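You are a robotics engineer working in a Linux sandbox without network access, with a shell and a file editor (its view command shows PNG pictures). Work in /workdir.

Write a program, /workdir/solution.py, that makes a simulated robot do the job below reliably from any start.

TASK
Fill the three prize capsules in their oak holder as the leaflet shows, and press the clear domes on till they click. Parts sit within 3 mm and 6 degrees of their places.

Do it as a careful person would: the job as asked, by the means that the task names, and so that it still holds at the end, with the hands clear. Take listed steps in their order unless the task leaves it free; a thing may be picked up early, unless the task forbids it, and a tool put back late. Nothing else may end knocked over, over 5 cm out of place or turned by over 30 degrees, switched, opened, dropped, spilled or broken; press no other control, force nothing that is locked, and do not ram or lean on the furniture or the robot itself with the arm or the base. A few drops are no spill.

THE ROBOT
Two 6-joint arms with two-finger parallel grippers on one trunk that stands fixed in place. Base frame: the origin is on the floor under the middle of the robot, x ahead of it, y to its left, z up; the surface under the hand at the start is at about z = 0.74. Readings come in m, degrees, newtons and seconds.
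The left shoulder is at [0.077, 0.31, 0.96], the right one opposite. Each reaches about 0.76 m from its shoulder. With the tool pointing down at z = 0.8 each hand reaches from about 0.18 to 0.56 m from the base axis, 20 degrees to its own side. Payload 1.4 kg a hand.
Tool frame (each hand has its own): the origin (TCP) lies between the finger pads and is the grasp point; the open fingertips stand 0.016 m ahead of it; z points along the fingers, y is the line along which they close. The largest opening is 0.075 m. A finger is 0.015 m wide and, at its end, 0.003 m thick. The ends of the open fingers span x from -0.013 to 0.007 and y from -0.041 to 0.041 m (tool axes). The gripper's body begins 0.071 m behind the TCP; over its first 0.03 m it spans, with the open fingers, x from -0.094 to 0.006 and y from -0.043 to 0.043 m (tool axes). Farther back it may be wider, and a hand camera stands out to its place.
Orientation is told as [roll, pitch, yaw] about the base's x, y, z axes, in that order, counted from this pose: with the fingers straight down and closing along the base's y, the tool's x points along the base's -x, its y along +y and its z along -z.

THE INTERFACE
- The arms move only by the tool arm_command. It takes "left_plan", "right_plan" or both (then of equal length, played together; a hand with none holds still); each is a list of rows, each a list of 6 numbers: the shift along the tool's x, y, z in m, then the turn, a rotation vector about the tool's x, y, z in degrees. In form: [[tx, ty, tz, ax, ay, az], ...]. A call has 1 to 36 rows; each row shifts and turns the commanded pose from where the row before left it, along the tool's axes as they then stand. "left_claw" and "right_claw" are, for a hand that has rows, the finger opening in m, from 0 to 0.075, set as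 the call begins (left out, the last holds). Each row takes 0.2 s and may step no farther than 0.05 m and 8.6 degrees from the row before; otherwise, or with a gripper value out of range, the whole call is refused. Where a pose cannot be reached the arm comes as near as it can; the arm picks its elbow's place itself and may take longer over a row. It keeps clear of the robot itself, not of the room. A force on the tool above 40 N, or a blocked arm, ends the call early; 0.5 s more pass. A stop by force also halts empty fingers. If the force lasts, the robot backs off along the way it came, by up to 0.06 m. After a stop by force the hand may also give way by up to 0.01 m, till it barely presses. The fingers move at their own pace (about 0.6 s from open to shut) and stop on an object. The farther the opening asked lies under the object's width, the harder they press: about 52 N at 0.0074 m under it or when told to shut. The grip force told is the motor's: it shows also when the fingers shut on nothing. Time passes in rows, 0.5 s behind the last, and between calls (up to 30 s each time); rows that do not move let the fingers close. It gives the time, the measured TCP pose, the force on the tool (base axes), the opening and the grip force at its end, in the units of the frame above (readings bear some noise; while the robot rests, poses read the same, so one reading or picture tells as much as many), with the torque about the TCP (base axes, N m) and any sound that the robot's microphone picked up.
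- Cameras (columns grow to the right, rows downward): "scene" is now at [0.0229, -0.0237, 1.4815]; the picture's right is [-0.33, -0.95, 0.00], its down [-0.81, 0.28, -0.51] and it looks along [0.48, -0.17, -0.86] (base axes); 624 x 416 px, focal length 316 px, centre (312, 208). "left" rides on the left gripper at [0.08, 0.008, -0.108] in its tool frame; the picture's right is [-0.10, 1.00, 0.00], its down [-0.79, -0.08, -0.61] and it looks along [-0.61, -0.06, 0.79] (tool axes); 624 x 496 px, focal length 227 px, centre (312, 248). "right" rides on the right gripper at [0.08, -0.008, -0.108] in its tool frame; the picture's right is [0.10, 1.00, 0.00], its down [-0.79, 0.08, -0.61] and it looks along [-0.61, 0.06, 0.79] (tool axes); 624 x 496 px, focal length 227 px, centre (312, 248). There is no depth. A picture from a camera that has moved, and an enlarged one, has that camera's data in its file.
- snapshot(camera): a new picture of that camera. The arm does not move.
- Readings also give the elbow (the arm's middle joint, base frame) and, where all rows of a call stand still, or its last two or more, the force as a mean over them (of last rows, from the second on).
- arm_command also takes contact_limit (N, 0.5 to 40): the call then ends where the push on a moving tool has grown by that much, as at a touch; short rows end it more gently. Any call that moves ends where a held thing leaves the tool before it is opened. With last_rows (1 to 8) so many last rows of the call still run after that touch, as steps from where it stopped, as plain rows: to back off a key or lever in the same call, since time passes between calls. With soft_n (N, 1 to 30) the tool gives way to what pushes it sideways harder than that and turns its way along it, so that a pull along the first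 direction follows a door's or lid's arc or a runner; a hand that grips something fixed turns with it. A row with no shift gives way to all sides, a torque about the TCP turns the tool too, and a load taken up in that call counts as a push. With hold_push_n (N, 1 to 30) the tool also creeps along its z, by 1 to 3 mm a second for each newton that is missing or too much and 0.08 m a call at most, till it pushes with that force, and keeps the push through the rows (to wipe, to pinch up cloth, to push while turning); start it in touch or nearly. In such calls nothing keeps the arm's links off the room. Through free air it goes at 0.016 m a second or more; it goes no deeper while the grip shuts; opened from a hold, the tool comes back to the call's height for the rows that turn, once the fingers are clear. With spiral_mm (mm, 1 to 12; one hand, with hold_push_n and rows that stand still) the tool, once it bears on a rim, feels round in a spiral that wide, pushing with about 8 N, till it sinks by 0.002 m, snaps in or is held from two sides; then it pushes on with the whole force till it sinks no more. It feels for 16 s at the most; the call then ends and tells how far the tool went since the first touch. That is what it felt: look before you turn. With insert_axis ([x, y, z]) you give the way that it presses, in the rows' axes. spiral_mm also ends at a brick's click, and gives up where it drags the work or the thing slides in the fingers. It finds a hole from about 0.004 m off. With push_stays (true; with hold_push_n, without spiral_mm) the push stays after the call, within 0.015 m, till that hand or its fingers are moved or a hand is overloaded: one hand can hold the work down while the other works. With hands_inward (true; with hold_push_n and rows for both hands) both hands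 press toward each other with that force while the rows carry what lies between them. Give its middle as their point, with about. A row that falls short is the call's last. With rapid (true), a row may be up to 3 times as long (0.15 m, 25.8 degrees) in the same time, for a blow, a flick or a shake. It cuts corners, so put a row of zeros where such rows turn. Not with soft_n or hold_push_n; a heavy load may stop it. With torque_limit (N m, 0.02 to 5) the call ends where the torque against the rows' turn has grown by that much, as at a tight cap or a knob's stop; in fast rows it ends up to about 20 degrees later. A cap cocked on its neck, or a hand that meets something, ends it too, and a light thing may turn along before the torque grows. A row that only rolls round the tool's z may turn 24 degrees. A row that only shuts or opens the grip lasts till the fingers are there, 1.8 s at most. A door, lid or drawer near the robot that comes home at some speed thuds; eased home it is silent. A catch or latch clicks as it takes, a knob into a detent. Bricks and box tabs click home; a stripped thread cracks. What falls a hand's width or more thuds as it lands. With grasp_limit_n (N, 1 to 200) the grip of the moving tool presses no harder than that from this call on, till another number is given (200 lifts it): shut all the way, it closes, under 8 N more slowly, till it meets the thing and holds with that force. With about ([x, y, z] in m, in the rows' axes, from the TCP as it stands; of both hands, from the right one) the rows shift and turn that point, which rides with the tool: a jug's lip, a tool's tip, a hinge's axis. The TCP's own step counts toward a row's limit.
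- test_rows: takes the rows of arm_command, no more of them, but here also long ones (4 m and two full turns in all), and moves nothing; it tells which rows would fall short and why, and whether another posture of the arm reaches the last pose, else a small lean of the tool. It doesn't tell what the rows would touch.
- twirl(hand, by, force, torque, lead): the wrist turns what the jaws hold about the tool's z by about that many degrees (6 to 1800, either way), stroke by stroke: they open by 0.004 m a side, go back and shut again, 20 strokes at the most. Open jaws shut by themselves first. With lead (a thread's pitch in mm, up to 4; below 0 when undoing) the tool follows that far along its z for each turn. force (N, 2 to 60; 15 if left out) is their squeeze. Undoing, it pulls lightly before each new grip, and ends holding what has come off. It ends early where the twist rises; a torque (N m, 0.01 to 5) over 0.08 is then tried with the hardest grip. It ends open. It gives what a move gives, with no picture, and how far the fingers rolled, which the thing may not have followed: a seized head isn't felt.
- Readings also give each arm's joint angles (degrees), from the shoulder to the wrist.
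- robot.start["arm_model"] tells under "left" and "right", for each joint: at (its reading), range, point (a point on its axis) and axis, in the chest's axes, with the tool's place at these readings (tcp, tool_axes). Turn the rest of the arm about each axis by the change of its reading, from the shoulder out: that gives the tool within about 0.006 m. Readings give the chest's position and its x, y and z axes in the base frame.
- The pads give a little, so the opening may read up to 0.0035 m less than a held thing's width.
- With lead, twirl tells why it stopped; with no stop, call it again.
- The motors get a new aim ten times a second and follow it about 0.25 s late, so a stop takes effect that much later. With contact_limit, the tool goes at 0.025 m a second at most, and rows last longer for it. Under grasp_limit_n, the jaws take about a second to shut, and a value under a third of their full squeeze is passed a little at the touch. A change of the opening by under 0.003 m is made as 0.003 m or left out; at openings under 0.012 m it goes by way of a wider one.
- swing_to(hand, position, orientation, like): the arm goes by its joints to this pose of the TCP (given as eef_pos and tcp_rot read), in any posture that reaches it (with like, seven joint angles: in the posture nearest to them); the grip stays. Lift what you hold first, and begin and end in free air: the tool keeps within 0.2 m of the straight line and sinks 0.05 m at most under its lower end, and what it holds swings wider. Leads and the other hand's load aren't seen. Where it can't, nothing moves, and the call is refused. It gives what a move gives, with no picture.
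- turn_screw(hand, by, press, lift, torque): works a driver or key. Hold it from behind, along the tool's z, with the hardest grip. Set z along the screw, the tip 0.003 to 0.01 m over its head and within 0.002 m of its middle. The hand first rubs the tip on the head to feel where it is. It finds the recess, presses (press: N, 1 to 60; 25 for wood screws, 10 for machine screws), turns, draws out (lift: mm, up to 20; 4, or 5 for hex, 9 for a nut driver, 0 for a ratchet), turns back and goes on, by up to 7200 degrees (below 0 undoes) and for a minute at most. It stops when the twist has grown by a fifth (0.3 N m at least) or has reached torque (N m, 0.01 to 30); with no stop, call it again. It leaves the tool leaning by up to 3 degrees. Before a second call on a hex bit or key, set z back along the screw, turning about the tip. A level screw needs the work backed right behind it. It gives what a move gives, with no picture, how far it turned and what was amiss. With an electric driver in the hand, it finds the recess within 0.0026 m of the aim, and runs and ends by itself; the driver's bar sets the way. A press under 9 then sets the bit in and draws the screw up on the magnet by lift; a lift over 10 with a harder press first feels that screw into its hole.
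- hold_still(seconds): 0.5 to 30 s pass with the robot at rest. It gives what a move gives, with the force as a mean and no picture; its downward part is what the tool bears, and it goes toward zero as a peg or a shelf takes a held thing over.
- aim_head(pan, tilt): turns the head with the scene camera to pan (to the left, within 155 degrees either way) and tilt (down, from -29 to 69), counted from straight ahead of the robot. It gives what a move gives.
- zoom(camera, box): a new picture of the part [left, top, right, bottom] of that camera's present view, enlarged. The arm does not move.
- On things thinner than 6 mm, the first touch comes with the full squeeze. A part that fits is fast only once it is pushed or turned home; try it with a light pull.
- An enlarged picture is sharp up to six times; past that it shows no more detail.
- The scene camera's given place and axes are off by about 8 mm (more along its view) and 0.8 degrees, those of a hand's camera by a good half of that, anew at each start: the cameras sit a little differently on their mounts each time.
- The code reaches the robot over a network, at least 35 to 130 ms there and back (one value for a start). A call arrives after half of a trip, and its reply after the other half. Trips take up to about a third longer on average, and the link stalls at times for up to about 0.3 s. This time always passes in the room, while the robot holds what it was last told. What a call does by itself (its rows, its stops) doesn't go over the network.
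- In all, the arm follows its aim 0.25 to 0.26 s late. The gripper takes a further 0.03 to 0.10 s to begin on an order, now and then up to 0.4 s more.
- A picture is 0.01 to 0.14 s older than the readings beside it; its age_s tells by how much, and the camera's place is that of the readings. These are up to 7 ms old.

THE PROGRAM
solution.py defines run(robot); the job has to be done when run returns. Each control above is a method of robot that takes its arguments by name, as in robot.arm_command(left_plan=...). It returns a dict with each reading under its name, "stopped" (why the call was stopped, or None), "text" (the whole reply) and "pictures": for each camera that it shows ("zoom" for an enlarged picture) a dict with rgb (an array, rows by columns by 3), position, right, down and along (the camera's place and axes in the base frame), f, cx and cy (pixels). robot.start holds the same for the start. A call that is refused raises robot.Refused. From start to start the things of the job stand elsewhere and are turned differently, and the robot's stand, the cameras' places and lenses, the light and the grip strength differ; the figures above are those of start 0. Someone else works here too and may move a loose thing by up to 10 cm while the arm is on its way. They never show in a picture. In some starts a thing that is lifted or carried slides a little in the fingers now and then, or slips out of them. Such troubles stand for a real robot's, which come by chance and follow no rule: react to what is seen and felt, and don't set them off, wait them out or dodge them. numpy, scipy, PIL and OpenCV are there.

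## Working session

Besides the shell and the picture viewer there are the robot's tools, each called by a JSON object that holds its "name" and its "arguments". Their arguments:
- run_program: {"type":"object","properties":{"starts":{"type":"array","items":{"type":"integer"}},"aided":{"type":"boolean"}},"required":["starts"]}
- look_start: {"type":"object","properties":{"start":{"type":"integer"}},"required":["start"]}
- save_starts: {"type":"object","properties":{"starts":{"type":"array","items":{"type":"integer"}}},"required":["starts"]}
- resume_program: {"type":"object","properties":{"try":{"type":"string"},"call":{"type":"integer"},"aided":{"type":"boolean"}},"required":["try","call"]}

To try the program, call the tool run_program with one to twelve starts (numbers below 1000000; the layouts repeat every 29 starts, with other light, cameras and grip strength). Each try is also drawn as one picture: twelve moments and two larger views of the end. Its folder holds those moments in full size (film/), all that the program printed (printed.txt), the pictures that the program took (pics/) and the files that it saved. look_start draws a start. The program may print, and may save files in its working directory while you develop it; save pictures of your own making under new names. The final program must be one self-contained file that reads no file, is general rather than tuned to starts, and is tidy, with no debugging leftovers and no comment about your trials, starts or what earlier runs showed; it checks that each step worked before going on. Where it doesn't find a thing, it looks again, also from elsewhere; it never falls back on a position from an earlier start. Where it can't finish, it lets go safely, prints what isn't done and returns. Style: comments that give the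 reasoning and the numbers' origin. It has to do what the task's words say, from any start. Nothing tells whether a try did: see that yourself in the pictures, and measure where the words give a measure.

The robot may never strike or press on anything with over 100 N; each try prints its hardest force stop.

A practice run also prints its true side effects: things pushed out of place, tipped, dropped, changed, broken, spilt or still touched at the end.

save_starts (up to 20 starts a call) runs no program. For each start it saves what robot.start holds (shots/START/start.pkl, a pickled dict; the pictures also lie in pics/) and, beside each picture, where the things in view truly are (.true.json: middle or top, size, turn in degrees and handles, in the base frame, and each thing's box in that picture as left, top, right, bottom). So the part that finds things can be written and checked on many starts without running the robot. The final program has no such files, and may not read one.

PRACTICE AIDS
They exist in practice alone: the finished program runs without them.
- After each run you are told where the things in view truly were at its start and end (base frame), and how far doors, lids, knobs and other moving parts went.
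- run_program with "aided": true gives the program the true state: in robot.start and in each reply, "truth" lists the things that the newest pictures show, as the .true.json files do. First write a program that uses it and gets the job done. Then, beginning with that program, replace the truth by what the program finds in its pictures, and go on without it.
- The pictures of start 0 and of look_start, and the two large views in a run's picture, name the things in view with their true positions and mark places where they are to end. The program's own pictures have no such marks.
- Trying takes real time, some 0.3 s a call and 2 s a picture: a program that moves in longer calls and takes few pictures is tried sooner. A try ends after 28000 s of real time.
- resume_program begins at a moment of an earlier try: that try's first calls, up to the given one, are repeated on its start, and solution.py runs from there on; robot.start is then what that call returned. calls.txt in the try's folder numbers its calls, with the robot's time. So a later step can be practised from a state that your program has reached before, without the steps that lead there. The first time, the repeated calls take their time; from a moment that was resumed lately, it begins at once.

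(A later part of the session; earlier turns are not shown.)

```bash
cd /workdir && ls && wc -l src/*.py && cat src/g_job.py
```

```text
dev
mont.py
pics
runs
shots
solution.py
src
start0
t1.py
t10.py
t11.py
t12.py
t13.py
t14.py
t15.py
t16.py
t17.py
t18.py
t19.py
t2.py
t20.py
t21.py
t22.py
t23.py
t24.py
t25.py
t26.py
t27.py
t28.py
t29.py
t3.py
t30.py
t31.py
t32.py
t33.py
t34.py
t35.py
t36.py
t37.py
t38.py
t39.py
t4.py
t40.py
t41.py
t42.py
t43.py
t44.py
t45.py
t46.py
t47.py
t48.py
t49.py
t5.py
t50.py
t51.py
t52.py
t53.py
t54.py
t55.py
t56.py
t57.py
t58.py
t59.py
t6.py
t60.py
t61.py
t62.py
t63.py
t64.py
t7.py
t8.py
t9.py
tab.py
tmp
  111 src/a_base.py
  132 src/b_shapes.py
  386 src/c_vision.py
  382 src/d_arm.py
  222 src/e_table.py
  167 src/f_plan.py
  518 src/g_job.py
 1918 total
# ---------------------------------------------------------------- handling

def level(where):
    return upright(where[:3, 3], yaw_of(where))


def sight(view, shape, where, reach, height=1.5, tilt=0.5):
    """Fit a thing that is expected within reach of this pose; height and tilt are in doubt by so much."""
    turns = (-8, 0, 8) if shape in CHARMS.values() else (0,)
    guesses = variants(where, (-1.5 * height, 0, 1.5 * height), turns)
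    return hunt(view, shape, guesses, spread(reach / MM, height, tilt, max(turns) + 0.1), reach, 1 * MM)


def in_hand(arm, shape, hold, view):
    """The tool's pose in the axes of the part that it holds, which may have slid since the grasp.

    The fit is made in axes whose y is the fingers' line: flat pads fix the part along that line
    and leave it free to slide and to swivel round it.
    """
    facing = upright([0, 0, 0], heading_of(hold))
    frame = arm.tool @ inverse(hold) @ facing
    view = view.seen_from(frame)
    charm = shape in CHARMS.values()
    guesses = variants(inverse(facing), (-6, -3, 0, 3, 6), (-8, 0, 8) if charm else (0,))
    sigma = np.r_[np.array([3, 1, 3] if charm else [4, 0.4, 4]) * MM, np.array([1, 2, 4] if charm else [1, 6, 0.1]) * DEG]
    found = None
    for swivel in (0, -10, 10):  # a swivel looks much like a shift, so it is believed only if it fits clearly better
        swivelled = [nudged(guess, [0, 0, 0, 0, swivel * DEG, 0]) for guess in guesses]
        other = hunt(view, shape.lifted if shape is DOME else shape, swivelled, sigma, 6 * MM, 1 * MM)
        if found is None or other.support > found.support + 0.06:
            found = other
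        if found.support > 0.9:
            break
    if found.support < 0.45:
        raise Trouble("the %s isn't in the hand as it should be" % shape.name)
    return inverse(frame @ found.where) @ arm.tool


def in_mouth(view, seat):
    """Pixels all over the mouth of the cup in this hole."""
    return view.project(apply(seat, np.vstack([ring(radius * MM, CUP_HEIGHT) for radius in (5, 9, 12, 15)])))[None]


def check_grip(arm, shape, hold):
    """The pads give, so the opening may read up to 3.5 mm less than the part's width."""
    if not -4.5 * MM < arm.width - width_across(shape, np.array([heading_of(hold)]))[0] < 3 * MM:
        raise Trouble("the fingers are %.0f mm apart, which isn't the %s" % (arm.width / MM, shape.name))


def lowest_tip(tool):
    return apply(tool, finger(1, 0)[0])[:, 2].min()


def lower(arm, tool, ready, across, floor=TABLE):
    """Down to the pose, lined up to within across at the height ready above it; False if blocked.

    The fingertips stay above the floor, even if a part that sits high in them has to fall a little.
    """
    above = shifted(tool, UP * ready)
    tool = shifted(tool, UP * max(floor + 2 * MM - lowest_tip(tool), 0))
    arm.line(above, pace=8 * MM)
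    if not arm.settle(above, across, 2 * MM):
        return False
    arm.line(shifted(tool, UP * 6 * MM), pace=5 * MM)  # in one go the soft wrist would dip too far
    if arm.settle(tool, 1.5 * MM, 1.2 * MM):
        return True
    return np.linalg.norm(gap(arm.tool, tool)[:3]) < 4.5 * MM  # a touch so late is the ground's


def release(arm, opening):
    arm.open(opening)
    arm.line(shifted(arm.tool, UP * HOVER), pace=10 * MM)


# ---------------------------------------------------------------- the job

class Job:
    """Every step looks first and acts on what it sees, so it can be repeated till it is done."""

    TRIES = 12
    DIRECT = 5  # a plan that costs more is worth a stop on the way, to change grip or hands

    def __init__(self, robot):
        self.robot, self.head = robot, Head(robot)
        self.arms = [Arm(robot, side) for side in ("left", "right")]
        self.fitted, self.misses, self.room = [], [], None

    # ---- looking

    def park(self, but=None):
        for arm in self.arms:
            if arm is not but:
                arm.park()

    def face_holder(self):
        self.park()
        if not any(self.head.aim(pan, tilt) for pan, tilt in ((0, 58), (0, 52), (12, 60), (-12, 60))):
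            raise Trouble("the holder doesn't show")
        return True

    def doubted(self):
        """What the head has taken for a part twice over where the hand then saw none."""
        return [miss for miss in self.misses
                if sum(other.shape is miss.shape and apart(other.where, miss.where) < 8 * MM for other in self.misses) > 1]

    def survey(self, near=0.24, far=0.73):
        self.park()
        view = self.head.panorama(near, far)
        self.room = Room(view, self.head.holder, things_in(view, self.head.holder, self.fitted, self.doubted()))

    def loose(self, shape=None):
        return [thing for thing in self.room.things[len(self.fitted):] if thing.shape in GRIPS and shape in (None, thing.shape)]

    def find(self, shape):
        """The loose parts of this kind; if the head shows none, it looks wider, and then the hands do."""
        self.survey()
        if not self.loose(shape):
            self.survey(0.12, 0.8)
        for arm in self.arms:
            for tool in arm.viewpoints(self.room.holder, 2):
                if not self.loose(shape):
                    self.park(but=arm)
                    arm.sweep(tool, claw=0.075)
                    view = arm.look(apply(arm.camera, [[-2, -2, 1], [2, 2, 1]]))
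                    self.room.things = things_in(view, self.room.holder, self.room.things, self.doubted())
        if not self.loose(shape):
            raise Trouble("no %s shows" % shape.name)
        self.park()
        return [self.close_up(thing) for thing in self.loose(shape)]

    def close_up(self, thing):
        """A charm as the head's sharpest picture shows it, with its loop; other parts as they are."""
        shape, where = thing
        if shape not in CHARMS.values():
            return thing
        view = self.head.look(around(shape, where, 20 * MM)).behind(self.room.without(where).pieces())
        guesses = variants(where, yaws=np.arange(0, 360 / shape.folds, 12))
        where = level(hunt(view, shape, guesses, spread(5, 0.3, 0.3, 15), 5 * MM, 1 * MM).where)
        ways = ways_round(shape, where)
        return Thing(shape, ways[loop_signs(view, shape, ways).argmax()])

    def see_holder(self, arm, load=()):
        """Where the holder is for this arm just now, backlash and all; it also betters the calibration."""
        holder = self.room.holder
        view = arm.look(around(HOLDER, holder, 5 * MM), self.room.pieces()[1:] + list(load), still=True)
        found = hunt(view, HOLDER, variants(holder, (-2, 0, 2)), spread(3, 2, 0.5, 0.7), 4 * MM, 1 * MM)
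        if found.support < 0.65:
            return holder
        seen = inverse(view.camera) @ found.where
        arm.learn(view, found, holder)
        return arm.camera @ seen

    # ---- taking and putting

    def hover(self, arm, tool, opening, thing):
        """Bring the empty hand over this pose; gives where its camera shows the thing from there."""
        shape, where = thing
        self.park(but=arm)
        travel(arm, self.room, shifted(tool, UP * HOVER), opening)
        if self.in_hole(where):
            arm.rest()
            return level(self.see_holder(arm) @ inverse(self.room.holder) @ where)
        on_holder = where[2, 3] > TABLE + 5 * MM  # then the holder, the room's first piece, hides nothing
        view = arm.look(around(shape, where, 16 * MM), self.room.without(where).pieces()[int(on_holder):])
        if visible_edges(view, shape, where)[-1] < 0.25:
            return where  # what hides it is the holder, and near that the head is right within a millimetre
        found = sight(view, showing(shape, where), where, 14 * MM)
        if found.support < 0.5:
            self.misses.append(thing)
            raise Trouble("the %s isn't where the head saw it" % shape.name)
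        return level(found.where)

    def in_hole(self, where):
        return any(apart(where, seat) < 3 * MM for seat in seats(self.room.holder))

    def reach_for(self, thing, plan):
        return self.hover(plan.arm, thing.where @ plan.hold, plan.opening, thing)

    def grip(self, shape, where, plan, force):
        arm, tool = plan.arm, where @ plan.hold
        if not lower(arm, tool, shape.height - GRIPS[shape].tip + 3 * MM, 1.5 * MM):
            raise Trouble("something is in the fingers' way at the %s" % shape.name)
        if self.in_hole(where):  # shut off its middle, the fingers would roll the cup along the hole's wall
            arm.settle(tool, 0.5 * MM, 2 * MM)
        arm.close(force)
        check_grip(arm, shape, plan.hold)

    def carry(self, thing, plan, put):
        """Take the thing and have it put; if that fails with the thing in hand, it goes back on the table."""
        shape, arm = thing.shape, plan.arm
        self.grip(shape, self.reach_for(thing, plan), plan, GRIPS[shape].force)
        self.room = self.room.without(thing.where)
        try:
            arm.line(shifted(arm.tool, UP * HOVER), pace=10 * MM)
            put(shape, plan)
        except Exception:
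            arm.note(self.robot.hold_still(seconds=1))
            if arm.holding:
                spot = upright(free_spot([arm], self.room)[:3, 3])
                facing = arm.chain.azimuth(spot) - heading_of(plan.hold)
                self.set_down(shape, plan._replace(goal=upright(spot[:3, 3], facing)), careful=False)
            raise

    def bring(self, shape, plan, rise=HOVER):
        """Carry the held part to just above its goal; gives the hold as it is now."""
        arm = plan.arm
        load = apply(inverse(plan.hold), shape.points[::7])
        travel(arm, self.room, shifted(plan.goal @ plan.hold, UP * rise), arm.width, load)
        check_grip(arm, shape, plan.hold)
        return self.held(arm, shape, plan.hold)

    def held(self, arm, shape, hold):
        return in_hand(arm, shape, hold, arm.look(around(shape, arm.tool @ inverse(hold), 10 * MM)))

    def set_down(self, shape, plan, careful=True):
        arm = plan.arm
        try:
            hold = self.bring(shape, plan)
        except Trouble:
            if careful:
                raise
            hold = plan.hold
        lower(arm, plan.goal @ hold, 8 * MM, 3 * MM)
        release(arm, plan.opening)

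    def relay(self, thing, goal):
        """The plan that takes the thing to a free spot, and the dearer of the two legs' costs."""
        others = self.room.without(thing.where)
        spot = free_spot(self.arms, others)
        first = best_plan(self.arms, self.room, thing, spot)
        second = best_plan(self.arms, others, Thing(thing.shape, first.goal), goal)
        return first, max(first.cost, second.cost)

    def is_wedged(self, thing, plan):
        """Whether it is a charm so near something that no finger fits well between."""
        near = self.room.without(thing.where).clearance(apply(thing.where, UP * 6 * MM))
        return thing.shape in CHARMS.values() and plan.cost > 2 * self.DIRECT and near < 30 * MM

    def move_aside(self, thing, plan):
        """Carry the thing to the plan's free spot; a wedged charm is drawn 25 mm clear instead."""
        if self.is_wedged(thing, plan):
            ways = ring(25 * MM, 0, count=24)
            paths = apply(thing.where, UP * 6 * MM) + ways * np.linspace(0.2, 1, 5)[:, None, None]
            self.slide(thing, ways[self.room.without(thing.where).clearance(paths).sum(0).argmax()], thing)
        else:
            self.carry(thing, plan, self.set_down)

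    def slide(self, charm, way, mark):
        """Slide the charm with the shut fingers' tip; mark is a thing that shows on the way down.

        Leaning by about 32 degrees, the fingers' wedge has 6 mm of room all round in a cup's mouth.
        """
        corner, top = np.array([6, 0, 16.5]) * MM, apply(charm.where, UP * (charm.shape.height + 2 * MM))
        arm, tool = easiest_pose(self.arms, self.room.without(mark.where), top, corner, (28, 32, 36), 0)
        seen = self.hover(arm, tool, 0, mark)
        if not lower(arm, shifted(tool, gap(mark.where, seen)[:3]), 14 * MM, 1 * MM):
            raise Trouble("the fingertips don't get to the %s" % charm.shape.name)
        arm.rub(way)

    def deliver(self, things, goal, put):
        """Take one of these things to the goal, or else half way; gives whether it got there."""
        plans = [best_plan(self.arms, self.room, thing, goal) for thing in things]
        thing, plan = min(zip(things, plans), key=lambda pair: pair[1].cost)
        if plan.cost > self.DIRECT:
            first, cost = self.relay(thing, goal)
            if cost < plan.cost - 1 or self.is_wedged(thing, first):
                self.move_aside(thing, first)
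                return False
        if plan.cost > 40:
            raise Trouble("no hand gets at the %s" % thing.shape.name)
        self.carry(thing, plan, put)
        return True

    # ---- step 0: calibration, and parts that the filled holder would shield

    def calibrate(self, arm):
        self.survey()
        arm.calibrate(self.room)
        return True

    def clear_shielded(self):
        self.survey()
        spot = free_spot(self.arms, self.room)
        for thing in map(self.close_up, self.loose()):
            done = [(CUPS["pink"], 0), (DOME, CUP_SHOULDER)][:1 + (thing.shape is DOME)]
            later = self.room.having(self.room.things + [Thing(shape, shifted(seat, UP * rise))
                                                         for seat in seats(self.room.holder) for shape, rise in done])
            now, then = (best_plan(self.arms, room, thing, spot) for room in (self.room, later))
            if then.cost > max(self.DIRECT, now.cost + 2) or self.is_wedged(thing, now):
                self.move_aside(thing, now)
                return False
        return True

    # ---- step 1: the cups

    def fit_cup(self, cup, seat):
        self.fitted = [thing for thing in self.fitted if thing.shape is not cup]
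        if not self.in_place(cup.seated, seat):
            if not (self.deliver(self.find(cup), seat, self.put_cup) and self.in_place(cup.seated, seat)):
                return False
        self.fitted.append(Thing(cup, seat))
        return True

    def in_place(self, shape, where):
        """Whether the head shows the thing right there; a cup on its hole's rim would look 5 mm off."""
        self.park()
        view = self.head.look(around(shape, where, 20 * MM))
        found = sight(view, shape, where, 6 * MM, height=0.2)
        coloured = search(view, shape, found.where, 0, 1 * MM)[0] > 0.35
        return found.support > 0.6 and apart(found.where, where) < 2 * MM and coloured

    def put_cup(self, cup, plan):
        arm, holder = plan.arm, self.room.holder
        hold = self.bring(cup, plan, HOLE_DEPTH + 30 * MM)
        self.see_holder(arm, placed(cup, arm.tool @ inverse(hold)))
        for _ in range(3):
            view = self.look_at_both(arm, cup, hold, plan.goal)
            hold = in_hand(arm, cup, plan.hold, view)
            found = sight(view.behind(view.blockers + self.room.pieces()[1:] + placed(cup, arm.tool @ inverse(hold))),
                          HOLDER, holder, 4 * MM)
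            if found.support < 0.5:
                raise Trouble("the %s's hole doesn't show" % cup.name)
            tool = shifted(plan.goal, gap(plan.goal, found.where @ inverse(holder) @ plan.goal)[:3]) @ hold
            if lower(arm, tool, HOLE_DEPTH + 3 * MM, 0.6 * MM, TABLE + HOLDER_HEIGHT):
                return release(arm, plan.opening - 4 * MM)
            arm.line(shifted(tool, UP * (HOLE_DEPTH + 30 * MM)))
        raise Trouble("the %s doesn't go into its hole" % cup.name)

    def look_at_both(self, arm, shape, hold, goal):
        """One picture of the held part and its goal, so that the arm's errors drop out between them."""
        return arm.look(np.vstack([around(shape, where, 4 * MM) for where in (arm.tool @ inverse(hold), shifted(goal, -UP * 6 * MM))]))

    # ---- step 2: the charms

    def fit_charm(self, charm, cup, seat):
        """Fingers that fit round a charm don't fit into the cup, so it is let go in the mouth.

        It may bounce. Its place is then put right with a fingertip, its turn by turning the cup.
        """
        if not self.fit_cup(cup, seat):
            return False
        if not self.filled(charm, seat):
            self.deliver(self.find(charm), shifted(seat, UP * CUP_HEIGHT), self.put_charm)
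            return False
        aim, slid = np.zeros(3), False
        for attempt in range(14):
            # Of the task's 3 mm and 6 degrees, half is kept back: the cup has 1 mm of play in its
            # hole, and pressing the dome on may turn it by 3 degrees.
            share = 0.4 + 0.02 * attempt
            way, where = self.way_home(self.top_view(seat), charm, seat, range(360 // charm.folds))
            angle = wrap(yaw_of(seat) - yaw_of(where))
            if np.linalg.norm(way) < share * 3 * MM and abs(angle) < share * 5 * DEG:
                # A charm that leans on the wall may look well placed from one side, but not from two.
                way, where = self.way_home(self.mouth_view(seat), charm, seat, [-angle / DEG])
                if np.linalg.norm(way) < 0.5 * MM + share * 3 * MM:
                    self.fitted.append(Thing(charm, where))
                    return True
            if np.linalg.norm(way) < share * 3 * MM:
                self.turn_cup(seat, angle)
            else:  # slides in one place err alike, so each aims off by most of the last one's miss
                aim, slid = aim + 0.7 * way * slid, True
                self.slide(Thing(charm, where), way + aim, Thing(cup, seat))
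        return False

    def way_home(self, view, charm, seat, yaws):
        """The level shift from the charm to the middle of its cup, and its pose."""
        cup = Thing(self.cup_at(seat), self.see_cup(view, seat))
        where = charm_in(view, charm, cup, yaws)
        return gap(where, cup.where)[:3] * [1, 1, 0], where

    def mouth_view(self, seat):
        self.park()
        return self.head.look(around(CUPS["pink"], seat, 10 * MM))

    def top_view(self, seat):
        """A hand's view into the cup from nearly straight above, squared up by the holder."""
        sight_line = self.arms[0].mount[:3, 3] * [1, 0, 1] + UP * 0.16
        arm, tool = easiest_pose(self.arms, self.room, seat[:3, 3] + UP * 10 * MM, sight_line, (4, 8, 12, 16), 0.03)
        self.park(but=arm)
        travel(arm, self.room, tool, 0.03)
        arm.rest()
        holder = self.see_holder(arm)
        view = arm.look(around(CUPS["pink"], seat, 8 * MM), still=True)
        view.camera = self.room.holder @ inverse(holder) @ view.camera
        return view

    def filled(self, charm, seat):
        """Seen from the head, a charm fills about a third of the mouth."""
        view = self.mouth_view(seat)
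        return sample(view.likeness(charm), in_mouth(view, seat)).mean() > 0.1

    def cup_at(self, seat):
        return next(thing.shape for thing in self.fitted if apart(thing.where, seat) < 5 * MM)

    def see_cup(self, view, goal, load=()):
        """The pose of the cup under the goal, as this view of the hand's has it."""
        seat = upright([*goal[:2, 3], TABLE + SEAT], yaw_of(self.room.holder))
        cup = self.cup_at(seat).seated
        found = sight(view.behind(view.blockers + list(load)), cup, seat, 4 * MM, height=0.7)
        if found.support < 0.5:
            raise Trouble("the %s doesn't show in its hole" % cup.name)
        return found.where

    def put_charm(self, charm, plan):
        arm = plan.arm
        hold = self.bring(charm, plan, rise=20 * MM)
        self.see_holder(arm, placed(charm, arm.tool @ inverse(hold)))
        hold, goal = self.line_up(charm, plan, hold, 6 * MM)
        # The fingertips stay just above the rim: opened in the mouth, they would wedge and lift the cup.
        tool = goal @ hold
        tool = shifted(tool, UP * (goal[2, 3] + 1.5 * MM - lowest_tip(tool)))
        arm.line(tool, pace=4 * MM)
        if not arm.settle(tool, 0.5 * MM, 1.2 * MM):
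            raise Trouble("the %s doesn't get over its cup" % charm.name)
        release(arm, arm.width + 4 * MM)

    def line_up(self, shape, plan, hold, rise):
        """Hold the part this far above its goal on a cup; gives hold and goal as they show from there."""
        arm = plan.arm
        near = shifted(plan.goal @ hold, UP * rise)
        arm.line(near, pace=8 * MM)
        arm.settle(near, 1.5 * MM, 2 * MM)
        view = self.look_at_both(arm, shape, hold, plan.goal)
        hold = in_hand(arm, shape, plan.hold, view)
        cup = self.see_cup(view, plan.goal, [] if shape.clear else placed(shape, arm.tool @ inverse(hold)))
        return hold, upright(cup[:3, 3] + UP * (plan.goal[2, 3] - TABLE - SEAT), yaw_of(plan.goal))

    def turn_cup(self, seat, angle):
        cup = self.cup_at(seat)
        plan, angle = turning_plan(self.arms, self.room, Thing(cup, seat), angle)
        arm = plan.arm
        where = self.reach_for(Thing(cup, seat), plan)
        self.grip(cup, where, plan, 12)
        hold = inverse(where) @ arm.tool
        for share in np.linspace(0, 1, int(abs(angle) / (12 * DEG)) + 2)[1:]:
            arm.line(where @ upright([0, 0, 0], angle * share) @ hold)
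        release(arm, plan.opening)

    # ---- step 3: the domes

    def fit_dome(self, seat):
        dome = Thing(DOME, shifted(seat, UP * CUP_SHOULDER))
        if not self.covered(seat):
            self.deliver(self.find(DOME), dome.where, self.put_dome)
            return False
        self.survey()
        self.room.things.append(dome)
        plan = best_plan(self.arms, self.room, dome, dome.where)
        where = self.reach_for(dome, plan)
        self.grip(DOME, shifted(where, UP * 2 * MM), plan, 40)
        clicked = plan.arm.press(where[:3, 3], (6, 12, 16, 19, 22, 25, 28, 32))
        release(plan.arm, plan.opening)
        if not clicked:  # it sits askew: off, and on again
            self.carry(dome, plan, self.put_dome)
        elif self.covered(seat):
            self.fitted.append(dome)
            return True
        return False

    def covered(self, seat):
        """A dome is milky: it takes the chroma in the mouth from about 0.6 down to 0.1."""
        view = self.mouth_view(seat)
        return np.median(sample(view.chroma, in_mouth(view, seat))) < 0.33

    def put_dome(self, dome, plan):
        """Held, a dome jams on the spigot's edge; let go just above it, it slides on by itself."""
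        arm = plan.arm
        hold = self.bring(dome, plan)
        self.see_holder(arm, placed(dome, arm.tool @ inverse(hold)))
        hold, goal = self.line_up(dome, plan, hold, 14 * MM)
        tool = shifted(goal @ hold, UP * 8.5 * MM)
        arm.line(tool, pace=4 * MM)
        if not arm.settle(tool, 0.4 * MM, 1.2 * MM):
            raise Trouble("the dome doesn't get over its cup")
        release(arm, plan.opening - 4 * MM)

    # ---- all steps

    def steps(self):
        """The steps in the leaflet's order, as (what it brings about, method, arguments)."""
        yield "the holder found", self.face_holder, ()
        for arm in self.arms:
            yield "the %s arm calibrated" % arm.side, self.calibrate, (arm,)
        yield "all parts within reach", self.clear_shielded, ()
        places = list(zip(LEAFLET, seats(self.head.holder)))
        for (colour, _), seat in places:
            yield "the %s cup in its hole" % colour, self.fit_cup, (CUPS[colour], seat)
        for (colour, charm), seat in places:
            yield "the %s in the %s cup" % (charm, colour), self.fit_charm, (CHARMS[charm], CUPS[colour], seat)
        for (colour, _), seat in places:
            yield "a dome clicked on the %s cup" % colour, self.fit_dome, (seat,)

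    def achieve(self, step, arguments):
        for _ in range(self.TRIES):
            try:
                if step(*arguments):
                    return True
            except Exception as trouble:  # a refused call, or a fit that breaks down, is met the same way
                print("Trying again:", trouble)
                self.let_go()
        return False

    def let_go(self):
        """Whatever the fingers are still shut on stands on something, or is gone."""
        for arm in self.arms:
            if arm.holding:
                arm.open(arm.width + 10 * MM)


def run(robot):
    job = Job(robot)
    for aim, step, arguments in job.steps():
        if not job.achieve(step, arguments):
            print("Not done: %s, and what comes after it." % aim)
            break
    else:
        print("Done: three capsules are filled and clicked shut.")
    job.park()
```

```bash
cd /workdir && cat src/a_base.py src/d_arm.py
```

```text
"""Fill three prize capsules in their oak holder and click the domes on.

The head camera maps the table, with the holder as its yardstick. The arms' readings are
degrees off, so each arm is calibrated by looking at the holder, and every grasp and every
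fit is aimed with the hand camera, which sees part, fingers and holder in one picture.
Lengths are in m and angles in radians unless a name or comment says otherwise.
"""
import copy
from collections import namedtuple
from itertools import product

import cv2
import numpy as np
from scipy.ndimage import maximum_filter1d
from scipy.optimize import least_squares
from scipy.spatial import ConvexHull
from scipy.spatial.transform import Rotation

MM = 0.001
DEG = np.pi / 180
UP = np.array([0.0, 0.0, 1.0])
POINTING_DOWN = np.diag([-1.0, 1.0, -1.0])  # the tool's axes at zero roll, pitch and yaw
TABLE = 0.74  # height of the table top, from the task

# The leaflet, from left to right as one faces the holder's label: cup colour and its charm.
# It shows each charm in the middle of its cup, with the loop pointing away from the label.
LEAFLET = (("pink", "star"), ("green", "heart"), ("blue", "flower"))

# Sizes of the holder and the parts, measured in enlarged pictures.
HOLDER_HALF = (36.3 * MM, 125.3 * MM)
HOLDER_HEIGHT = 20 * MM
HOLE_PITCH, HOLE_RADIUS, HOLE_DEPTH = 75 * MM, 18.3 * MM, 9 * MM
CUP_HEIGHT, CUP_SHOULDER, CUP_FLOOR, CUP_MOUTH = 28 * MM, 22 * MM, 3 * MM, 18 * MM
SEAT = HOLDER_HEIGHT - HOLE_DEPTH  # a cup's foot in its hole, above the table


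class Trouble(Exception):
    """A step didn't work; the job looks at the table again and retries."""


# ---------------------------------------------------------------- poses (4 x 4 matrices)

def turn(vector):
    """Rotation matrix of a rotation vector."""
    return cv2.Rodrigues(np.asarray(vector, float))[0]


def turn_of(matrix):
    return Rotation.from_matrix(matrix).as_rotvec()


def pose(position=(0, 0, 0), rotation=np.eye(3)):
    result = np.eye(4)
    result[:3, :3], result[:3, 3] = rotation, position
    return result


def inverse(t):
    return pose(-t[:3, :3].T @ t[:3, 3], t[:3, :3].T)


def apply(t, points):
    return np.asarray(points) @ t[:3, :3].T + t[:3, 3]


def nudged(t, step):
    """The pose shifted by step[:3] and turned about its own origin by step[3:] (world axes)."""
    return pose(t[:3, 3] + step[:3], turn(step[3:]) @ t[:3, :3])


def shifted(t, shift):
    return pose(t[:3, 3] + shift, t[:3, :3])


def gap(start, end):
    """The step that nudges one pose into another."""
    return np.r_[end[:3, 3] - start[:3, 3], turn_of(end[:3, :3] @ start[:3, :3].T)]


def upright(position, yaw=0.0):
    return pose(position, turn(UP * yaw))


def yaw_of(t):
    return np.arctan2(t[1, 0], t[0, 0])


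def tilt_of(t):
    return np.arccos(np.clip(t[2, 2], -1, 1))


def wrap(angle):
    return (angle + np.pi) % (2 * np.pi) - np.pi


def apart(a, b):
    """Horizontal distance of two poses."""
    return np.linalg.norm(a[:2, 3] - b[:2, 3])


def spread(across, height, tilt, yaw):
    """Standard deviations of a pose, from mm and degrees."""
    return np.array([across * MM, across * MM, height * MM, tilt * DEG, tilt * DEG, yaw * DEG])


def tool_pose(reply, side):
    """The TCP's pose as the motors read it."""
    angles = Rotation.from_euler("xyz", reply[side + "_tcp_rot"], degrees=True)
    return pose(reply[side + "_eef_pos"], angles.as_matrix() @ POINTING_DOWN)


# ---------------------------------------------------------------- arms

JOINTS = [0, 1, 3, 4, 5, 6]  # the third of the seven readings belongs to no joint


class Chain:
    """An arm's kinematics as robot.start gives them; works on many poses at once."""

    def __init__(self, model, chest):
        self.zero, self.limits = np.radians(model["at"])[JOINTS], np.radians(model["range"])[JOINTS]
        self.points = np.array(model["point"])[JOINTS] + chest
        self.axes = np.array(model["axis"])[JOINTS]
        self.axes /= np.linalg.norm(self.axes, axis=1)[:, None]
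        axes = Rotation.from_matrix(np.transpose(model["tool_axes"])).as_matrix()
        self.tool = pose(np.array(model["tcp"]) + chest, axes)
        self.twists = np.zeros((6, 4, 4))
        for twist, axis, point in zip(self.twists, self.axes, self.points):
            twist[:3, :3], twist[:3, 3] = np.cross(np.eye(3), axis), np.cross(point, axis)

    def forward(self, joints):
        """Tool poses (n, 4, 4) and their Jacobians (n, 6, 6)."""
        frames = np.tile(np.eye(4), (len(joints), 1, 1))
        axes, points = np.zeros((2, len(joints), 6, 3))
        for j, twist in enumerate(self.twists):
            axes[:, j] = frames[:, :3, :3] @ self.axes[j]
            points[:, j] = frames[:, :3, :3] @ self.points[j] + frames[:, :3, 3]
            angle = (joints[:, j] - self.zero[j])[:, None, None]
            frames = frames @ (np.eye(4) + np.sin(angle) * twist + (1 - np.cos(angle)) * (twist @ twist))
        tools = frames @ self.tool
        levers = np.cross(axes, tools[:, None, :3, 3] - points)
        return tools, np.concatenate([levers, axes], 2).transpose(0, 2, 1)

    def solve(self, targets, joints=None):
        """Joint angles for the poses, elbow up, and which poses they do reach."""
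        if joints is None:
            azimuth = self.azimuth(targets)
            joints = np.tile(np.radians([0, 30, 90, 40, 90, 0]), (len(targets), 1))
            joints[:, 0], joints[:, 5] = -azimuth, wrap(heading_of(targets) - azimuth)
        for _ in range(25):
            tools, jacobians = self.forward(joints)
            turns = turn_of(targets[:, :3, :3] @ tools[:, :3, :3].transpose(0, 2, 1))
            miss = np.c_[targets[:, :3, 3] - tools[:, :3, 3], turns]
            if np.abs(miss).max() < 1e-5:
                break
            across = jacobians.transpose(0, 2, 1)
            step = np.linalg.solve(across @ jacobians + 2e-5 * np.eye(6), across @ miss[..., None])[..., 0]
            joints = joints + step / np.maximum(1, np.abs(step).max(1, keepdims=True) / 0.4)
        return joints, np.abs(miss).max(1) < 0.3 * MM

    def azimuth(self, poses):
        return np.arctan2(poses[..., 1, 3] - self.points[0, 1], poses[..., 0, 3] - self.points[0, 0])


def heading_of(tools):
    """Where the hand faces: 0 when it closes along y with its camera on the robot's side."""
    return np.arctan2(-tools[..., 0, 1], tools[..., 1, 1])


def hand_axes(heading, lean):
    """The tool's axes with the fingertips leaning forward, away from the camera's side."""
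    return turn(UP * heading) @ turn([0, -lean, 0]) @ POINTING_DOWN


class Arm:
    """One arm with its camera. All poses that go in and out are true ones, as far as known.

    errors holds what the readings miss: the base's pose (6), each joint's offset (6), each
    joint's give under the hand's weight (6) and the camera's pose on the hand (6).
    """

    # What the task leads one to expect of these errors.
    EXPECTED = np.r_[spread(12, 6, 0.5, 1.5), np.full(6, 2 * DEG), np.full(6, 2 * DEG),
                     spread(5, 5, 0.5, 0.5)]
    # N m per radian: a joint's torque over its lag behind the command, as the readings give them.
    STIFFNESS = np.array([80, 80, 80, 10, 10, 10])

    def __init__(self, robot, side):
        self.robot, self.side = robot, side
        self.chain = Chain(robot.start["arm_model"][side], np.array(robot.start["chest position"]))
        picture = robot.start["pictures"][side]
        self.lens = picture["f"], np.array([picture["cx"], picture["cy"]])
        self.mount = inverse(tool_pose(robot.start, side)) @ given_camera(picture)
        self.errors, self.sightings, self.gains = np.zeros(24), [], np.ones(3)
        self.parked, self.shut, self.clicks = False, False, 0
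        self.note(robot.start)

    def note(self, reply):
        self.reply = reply
        self.clicks += any(line.startswith("heard") and ("snap" in line or "click" in line)
                           for line in reply.get("text", "").splitlines())
        self.reading, self.width = tool_pose(reply, self.side), reply[self.side + "_grip_width"]
        coarse = np.radians(reply[self.side + "_joint angles"])[None, JOINTS]
        self.joints = self.chain.solve(self.reading[None], coarse)[0][0]  # the pose has more digits
        return reply

    # ---- the error model

    def bent(self, joints, errors):
        """What is to be added to the joints' readings; a Jacobian's z row is the weight's lever."""
        return errors[6:12] + errors[12:18] * self.chain.forward(joints)[1][:, 2]

    def base(self, errors):
        foot = pose(self.chain.points[0])
        return nudged(foot, errors[:6]) @ inverse(foot)

    def tools_at(self, joints, errors):
        return self.base(errors) @ self.chain.forward(joints + self.bent(joints, errors))[0]

    def joints_for(self, tools):
        """The readings at which the tool truly has these poses, and which can be had."""
        true, reached = self.chain.solve(inverse(self.base(self.errors)) @ tools)
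        return true - self.bent(true - self.bent(true, self.errors), self.errors), reached

    def ease(self, tools):
        """For each pose, how far the joints stay from their stops (below 0: out of reach)."""
        joints, reached = self.joints_for(tools)
        room = np.minimum(joints - self.chain.limits[:, 0], self.chain.limits[:, 1] - joints)
        room[:, 2] = (room[:, 2] - 14 * DEG) / 2  # a nearly straight arm can't be steered along its length
        return np.where(reached, room.min(1), -1.0)

    @property
    def tool(self):
        return self.tools_at(self.joints[None], self.errors)[0]

    @property
    def force(self):
        return np.array(self.reply.get(self.side + "_mean force", self.reply[self.side + "_force"]))

    @property
    def holding(self):
        return self.shut and self.width > 8 * MM

    @property
    def eye(self):
        """The camera's pose on the hand."""
        return nudged(self.mount, self.errors[18:])

    @property
    def camera(self):
        return self.tool @ self.eye

    def learn(self, view, found, true_place, on_hand=False):
        """Refit the errors, now that a thing of known place (on_hand: in tool axes) was seen."""
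        # Backlash, which the model leaves out, is some 0.7 mm and 0.15 degrees at the holder.
        slack = spread(0.1, 0.1, 0.3, 0.3) if on_hand else spread(0.7, 0.7, 0.15, 0.15)
        unseen = spread(100, 100, 30, 30)  # a few straight edges leave some of the pose open
        doubt = np.linalg.inv(found.information + np.diag(unseen ** -2.0)) + np.diag(slack ** 2)
        weights = np.linalg.inv(np.linalg.cholesky(doubt))
        self.sightings.append((self.joints, inverse(view.camera) @ found.where, true_place, weights, on_hand))
        joints, seen, places, weights, on_hand = map(np.array, zip(*self.sightings))

        def misses(scaled):
            errors = scaled * self.EXPECTED
            tools = np.where(on_hand[:, None, None], np.eye(4), self.tools_at(joints, errors))
            poses = tools @ nudged(self.mount, errors[18:]) @ seen
            turns = turn_of(poses[:, :3, :3] @ places[:, :3, :3].transpose(0, 2, 1))
            miss = np.c_[poses[:, :3, 3] - places[:, :3, 3], turns]
            return np.r_[(weights @ miss[..., None]).ravel(), scaled]

        best = least_squares(misses, self.errors / self.EXPECTED, loss="soft_l1", f_scale=3, xtol=1e-4)
        self.errors = best.x * self.EXPECTED

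    # ---- pictures

    def rest(self):
        """Wait till the arm is still: a picture is older than the readings beside it."""
        for _ in range(5):
            before = self.reading
            self.note(self.robot.hold_still(seconds=0.5))
            if np.all(np.abs(gap(before, self.reading)) < spread(0.5, 0.5, 0.2, 0.2)):
                break

    def picture(self, points, still=False):
        """A picture, enlarged to just hold these points; that also exposes it for them."""
        if not still:
            self.rest()
        return enlarged(self.robot, self.side, self.camera, *self.lens, points)

    def look(self, points, blockers=(), still=False):
        return self.view(self.picture(points, still), blockers)

    def view(self, picture, blockers=()):
        hand = [apply(self.tool, piece) for piece in hand_pieces(self.width)]
        return View(picture, self.camera, self.gains).behind(hand + list(blockers))

    # ---- moves

    def send(self, poses, rest=3, claw=None, **options):
        """Command the steps between these poses (as read).

        The arm creeps on for 0.5 s, hence the still rows; over them the force reads as a mean.
        """
        steps = [inverse(before) @ after for before, after in zip(poses, poses[1:])]
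        rows = [[*map(float, step[:3, 3]), *map(float, np.degrees(turn_of(step[:3, :3])))] for step in steps]
        rows += [[0] * 6] * rest
        if claw is not None:
            options[self.side + "_claw"], self.shut = float(min(claw, 0.075)), claw == 0
        self.parked = False
        for first in range(0, len(rows), 36):
            reply = self.note(self.robot.arm_command(**{self.side + "_plan": rows[first:first + 36]}, **options))
            if reply["stopped"]:
                raise Trouble("the %s arm was stopped: %s" % (self.side, reply["stopped"]))

    def open(self, width):
        self.send([], rest=4, claw=width)

    def close(self, force):
        """Touch softly first: a hard first touch jolts the part, and throws about what lies in it."""
        for limit in (4, force):
            self.send([], rest=7, claw=0, grasp_limit_n=limit)  # under a limit the jaws take a second

    def route(self, start, end, pace):
        """Poses, one for each row, that take the joints gently from start to end, by pace a row at most."""
        tools = self.chain.forward(np.linspace(start, end, 11))[0]
        steps = np.array([gap(before, after) for before, after in zip(tools, tools[1:])])
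        rows = len(steps) * np.max(np.linalg.norm(steps.reshape(-1, 2, 3), axis=2) / [pace, 7 * DEG])
        share = np.linspace(0, 1, int(1.5 * rows) + 2)[:, None]  # midway it is half again as fast
        return list(self.chain.forward(start + (end - start) * share ** 2 * (3 - 2 * share))[0])

    def reach(self, tools):
        joints, reached = self.joints_for(np.array(tools))
        if not reached.all():
            raise Trouble("the %s arm doesn't reach" % self.side)
        return joints

    def sweep(self, tool, pace=35 * MM, **options):
        """To the pose by the joints' shortest way, which keeps them all in range."""
        self.send(self.route(self.joints, self.reach([tool])[0], pace), **options)

    def line(self, tool, pace=15 * MM):
        """Straight to the pose, by pace a row at most; slower where the joints have far to turn."""
        joints = self.reach([tool])
        way = gap(self.reading, self.chain.forward(joints)[0][0])
        length = max(np.linalg.norm(way[:3]), 0.3 * np.abs(joints - self.joints).max())  # 0.3 m: a link
        count = int(max(length / pace, np.linalg.norm(way[3:]) / (5 * DEG))) + 1
        self.send([nudged(self.reading, way * k / count) for k in range(count + 1)])

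    def settle(self, tool, across=1 * MM, height=1.5 * MM):
        """Bring the tool to within so much of the pose; gives False if something is in its way.

        Friction leaves it short of its aim, so what is left is commanded again. Turning back in
        height takes 7 mm of command; twice as much without effect means a touch, of some 4 N.
        A stretched arm is stiffer, so there the force tells of it first.
        """
        lag = np.zeros(3)
        for k in range(20):
            before = self.tool
            miss = gap(before, tool)
            if np.hypot(*miss[:2]) < across * (1 + k / 20) and abs(miss[2]) < height * (1 + k / 20):
                break
            miss[2] *= abs(miss[2]) > height / 2
            self.line(nudged(before, 0.85 * miss), pace=4 * MM)
            lag += 0.85 * miss[:3] - gap(before, self.tool)[:3]
            if np.linalg.norm(lag) > 15 * MM or (self.force[2] > 4 and np.linalg.norm(self.force) > 9):
                self.line(shifted(self.tool, -0.7 * lag))
                return False
        return True

    def wind(self, step, pace=8 * MM):
        """Move the joints' aims by this step."""
        self.send(self.route(self.joints, self.joints + step, pace))

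    def nod(self, rise):
        """Raise the tool with the shoulder alone.

        Along a straight line the elbow breaks loose first and drags the tool sideways.
        """
        self.wind(np.eye(6)[1] * rise / self.chain.forward(self.joints[None])[1][0, 2, 1])

    def bear(self, force, lever=(0, 0, 0)):
        """Push straight down, at this offset from the TCP; gives the joints' step that it took.

        The joints are springs. A command straight down would push outward too, with half the
        force, so each joint is wound up by just the torque that the straight push asks of it.
        """
        bent = self.bent(self.joints[None], self.errors)[0]
        read, true = self.chain.forward(np.array([self.joints, self.joints + bent]))[1]
        felt = -np.r_[self.force, self.reply[self.side + "_wrist_torque"]]
        wanted = np.r_[-UP * force, np.cross(lever, -UP * force)]
        step = 0.85 * (true.T @ wanted - read.T @ felt) / self.STIFFNESS
        self.wind(step)
        return step

    def rub(self, way):
        """From just above a thing, press on it with some 2 N, slide it that way and leave it."""
        self.nod(-5 * MM)
        for _ in range(3):
            if self.force[2] < 1.3:
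                self.bear(2)
        end = self.tool[:3, 3] + way * (1 + 1.2 * MM / np.linalg.norm(way))  # backlash swallows about so much
        for _ in range(12):
            miss = (end - self.tool[:3, 3]) * [1, 1, 0]
            if np.linalg.norm(miss) < 0.4 * MM or miss @ way < 0:
                break
            self.line(shifted(self.tool, 0.85 * miss), pace=2 * MM)
        self.bear(0.5)  # a wrist left wound up would drag the thing back as the load comes off
        touching = self.tool[2, 3]
        for _ in range(4):
            if self.tool[2, 3] < touching + 2 * MM:
                self.nod(10 * MM)
        self.line(shifted(self.tool, UP * HOVER))

    def press(self, point, forces):
        """Push straight down on a point of the held thing with each force in turn; gives whether it clicked."""
        lever, wound, clicks = point - self.tool[:3, 3], np.zeros(6), self.clicks
        try:
            for force in forces:
                if self.clicks == clicks:
                    wound += self.bear(force, lever)
        except Trouble:  # the jolt of the click may stop the arm, which then backs off by itself
            return self.clicks > clicks
        self.wind(-0.9 * wound, 15 * MM)  # the rest has gone into the click; undoing that too would lift the cup
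        return self.clicks > clicks

    # ---- calibration

    def viewpoints(self, holder, count):
        """Poses as unlike as may be, from which the whole holder shows above the fingertips."""
        draws = np.random.default_rng(0).uniform([-0.12, -0.1, 0.12, -50 * DEG, 0],
                                                 [0.05, 0.1, 0.2, 50 * DEG, 35 * DEG], (1500, 5))
        tools = np.array([pose(holder[:3, 3] + draw[:3], hand_axes(self.chain.azimuth(holder) + draw[3], draw[4]))
                          for draw in draws])
        local = np.array([apply(inverse(tool @ self.mount) @ holder, HOLDER.points) for tool in tools])
        slant = local[..., :2] / local[..., 2:]  # tangents; the picture ends at 1.37 and 1.09
        tools = tools[np.all((slant > [-1.25, -0.95]) & (slant < [1.25, -0.15]), (1, 2))]
        tools = tools[self.ease(tools) > 12 * DEG]
        joints = self.joints_for(tools)[0] * [2, 2, 1, 1, 1, 0.6]  # the inner joints move the hand most
        chosen = [np.linalg.norm(joints - joints.mean(0), axis=1).argmin()]
        while len(chosen) < count:
            chosen.append(np.linalg.norm(joints[:, None] - joints[chosen], axis=2).min(1).argmax())
        return tools[chosen]

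    def see_fingers(self):
        """Learn how the camera sits on the hand; gives whether the fingertips were made out."""
        tips = Shape("fingertips", [finger(side, self.width)[0] for side in (1, -1)], cut=0)
        view = View(self.picture(around(tips, self.tool, 12 * MM)), self.mount)
        guesses = variants(np.eye(4), range(-18, 19, 3))  # four times what the camera is usually off
        found = hunt(view, tips, guesses, spread(6, 6, 0.5, 0.5), 18 * MM, 1 * MM)
        if found.support > 0.75:
            self.learn(view, found, np.eye(4), on_hand=True)
        return found.support > 0.75

    def calibrate(self, room):
        fingers, views, holder = False, 0, room.holder
        things = [piece for thing in room.things for piece in placed(*thing)]
        for tool in self.viewpoints(holder, 12):
            if self.ease(tool[None])[0] < 5 * DEG:  # what was learnt meanwhile may have put it out of reach
                continue
            self.sweep(tool, claw=0.075)
            fingers = fingers or self.see_fingers()
            # At first the holder may be 6 degrees and some centimetres from where it is expected.
            doubt, step = (10 * MM, 2 * MM) if views else (40 * MM, 4 * MM)
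            picture = self.picture(around(HOLDER, holder, doubt))
            guesses = variants(holder, (-5, 0, 5)) if views else variants(holder, range(-32, 33, 8), range(-6, 7, 3))
            view = self.view(picture, things if views else ())
            found = hunt(view, HOLDER, guesses, spread(30, 30, 6, 6), doubt, step, keep=10)
            if found.support > 0.75:
                if not views:
                    self.gains = white_balance(picture)
                self.learn(view, found, holder)
                views += 1
            if fingers and views >= 5:
                return
        raise Trouble("the %s hand's camera doesn't make out the holder or its fingers" % self.side)

    def tucked(self, tool, height, radius):
        """The pose lifted to that height at least, and drawn in to within that radius of the shoulder."""
        out = tool[:2, 3] - self.chain.points[0, :2]
        return shifted(tool, [*out * min(radius / np.linalg.norm(out) - 1, 0), max(height - tool[2, 3], 0)])

    def park(self):
        """Up and back, then to the robot's side, out of the head camera's way and the other arm's."""
        if not self.parked:
            # The tall things at the table's back begin some 0.57 m from the shoulders.
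            above = np.array([self.tucked(self.tool, TABLE + rise, 0.52) for rise in np.arange(0.15, 0.06, -0.02)])
            above = above[self.ease(above) > 0]
            if len(above) and np.abs(above[0] - self.tool).max() > 20 * MM:
                self.line(above[0], pace=25 * MM)
            self.sweep(pose([0.22, 0.52 if self.side == "left" else -0.52, 1.0], POINTING_DOWN))
            self.parked = True
```

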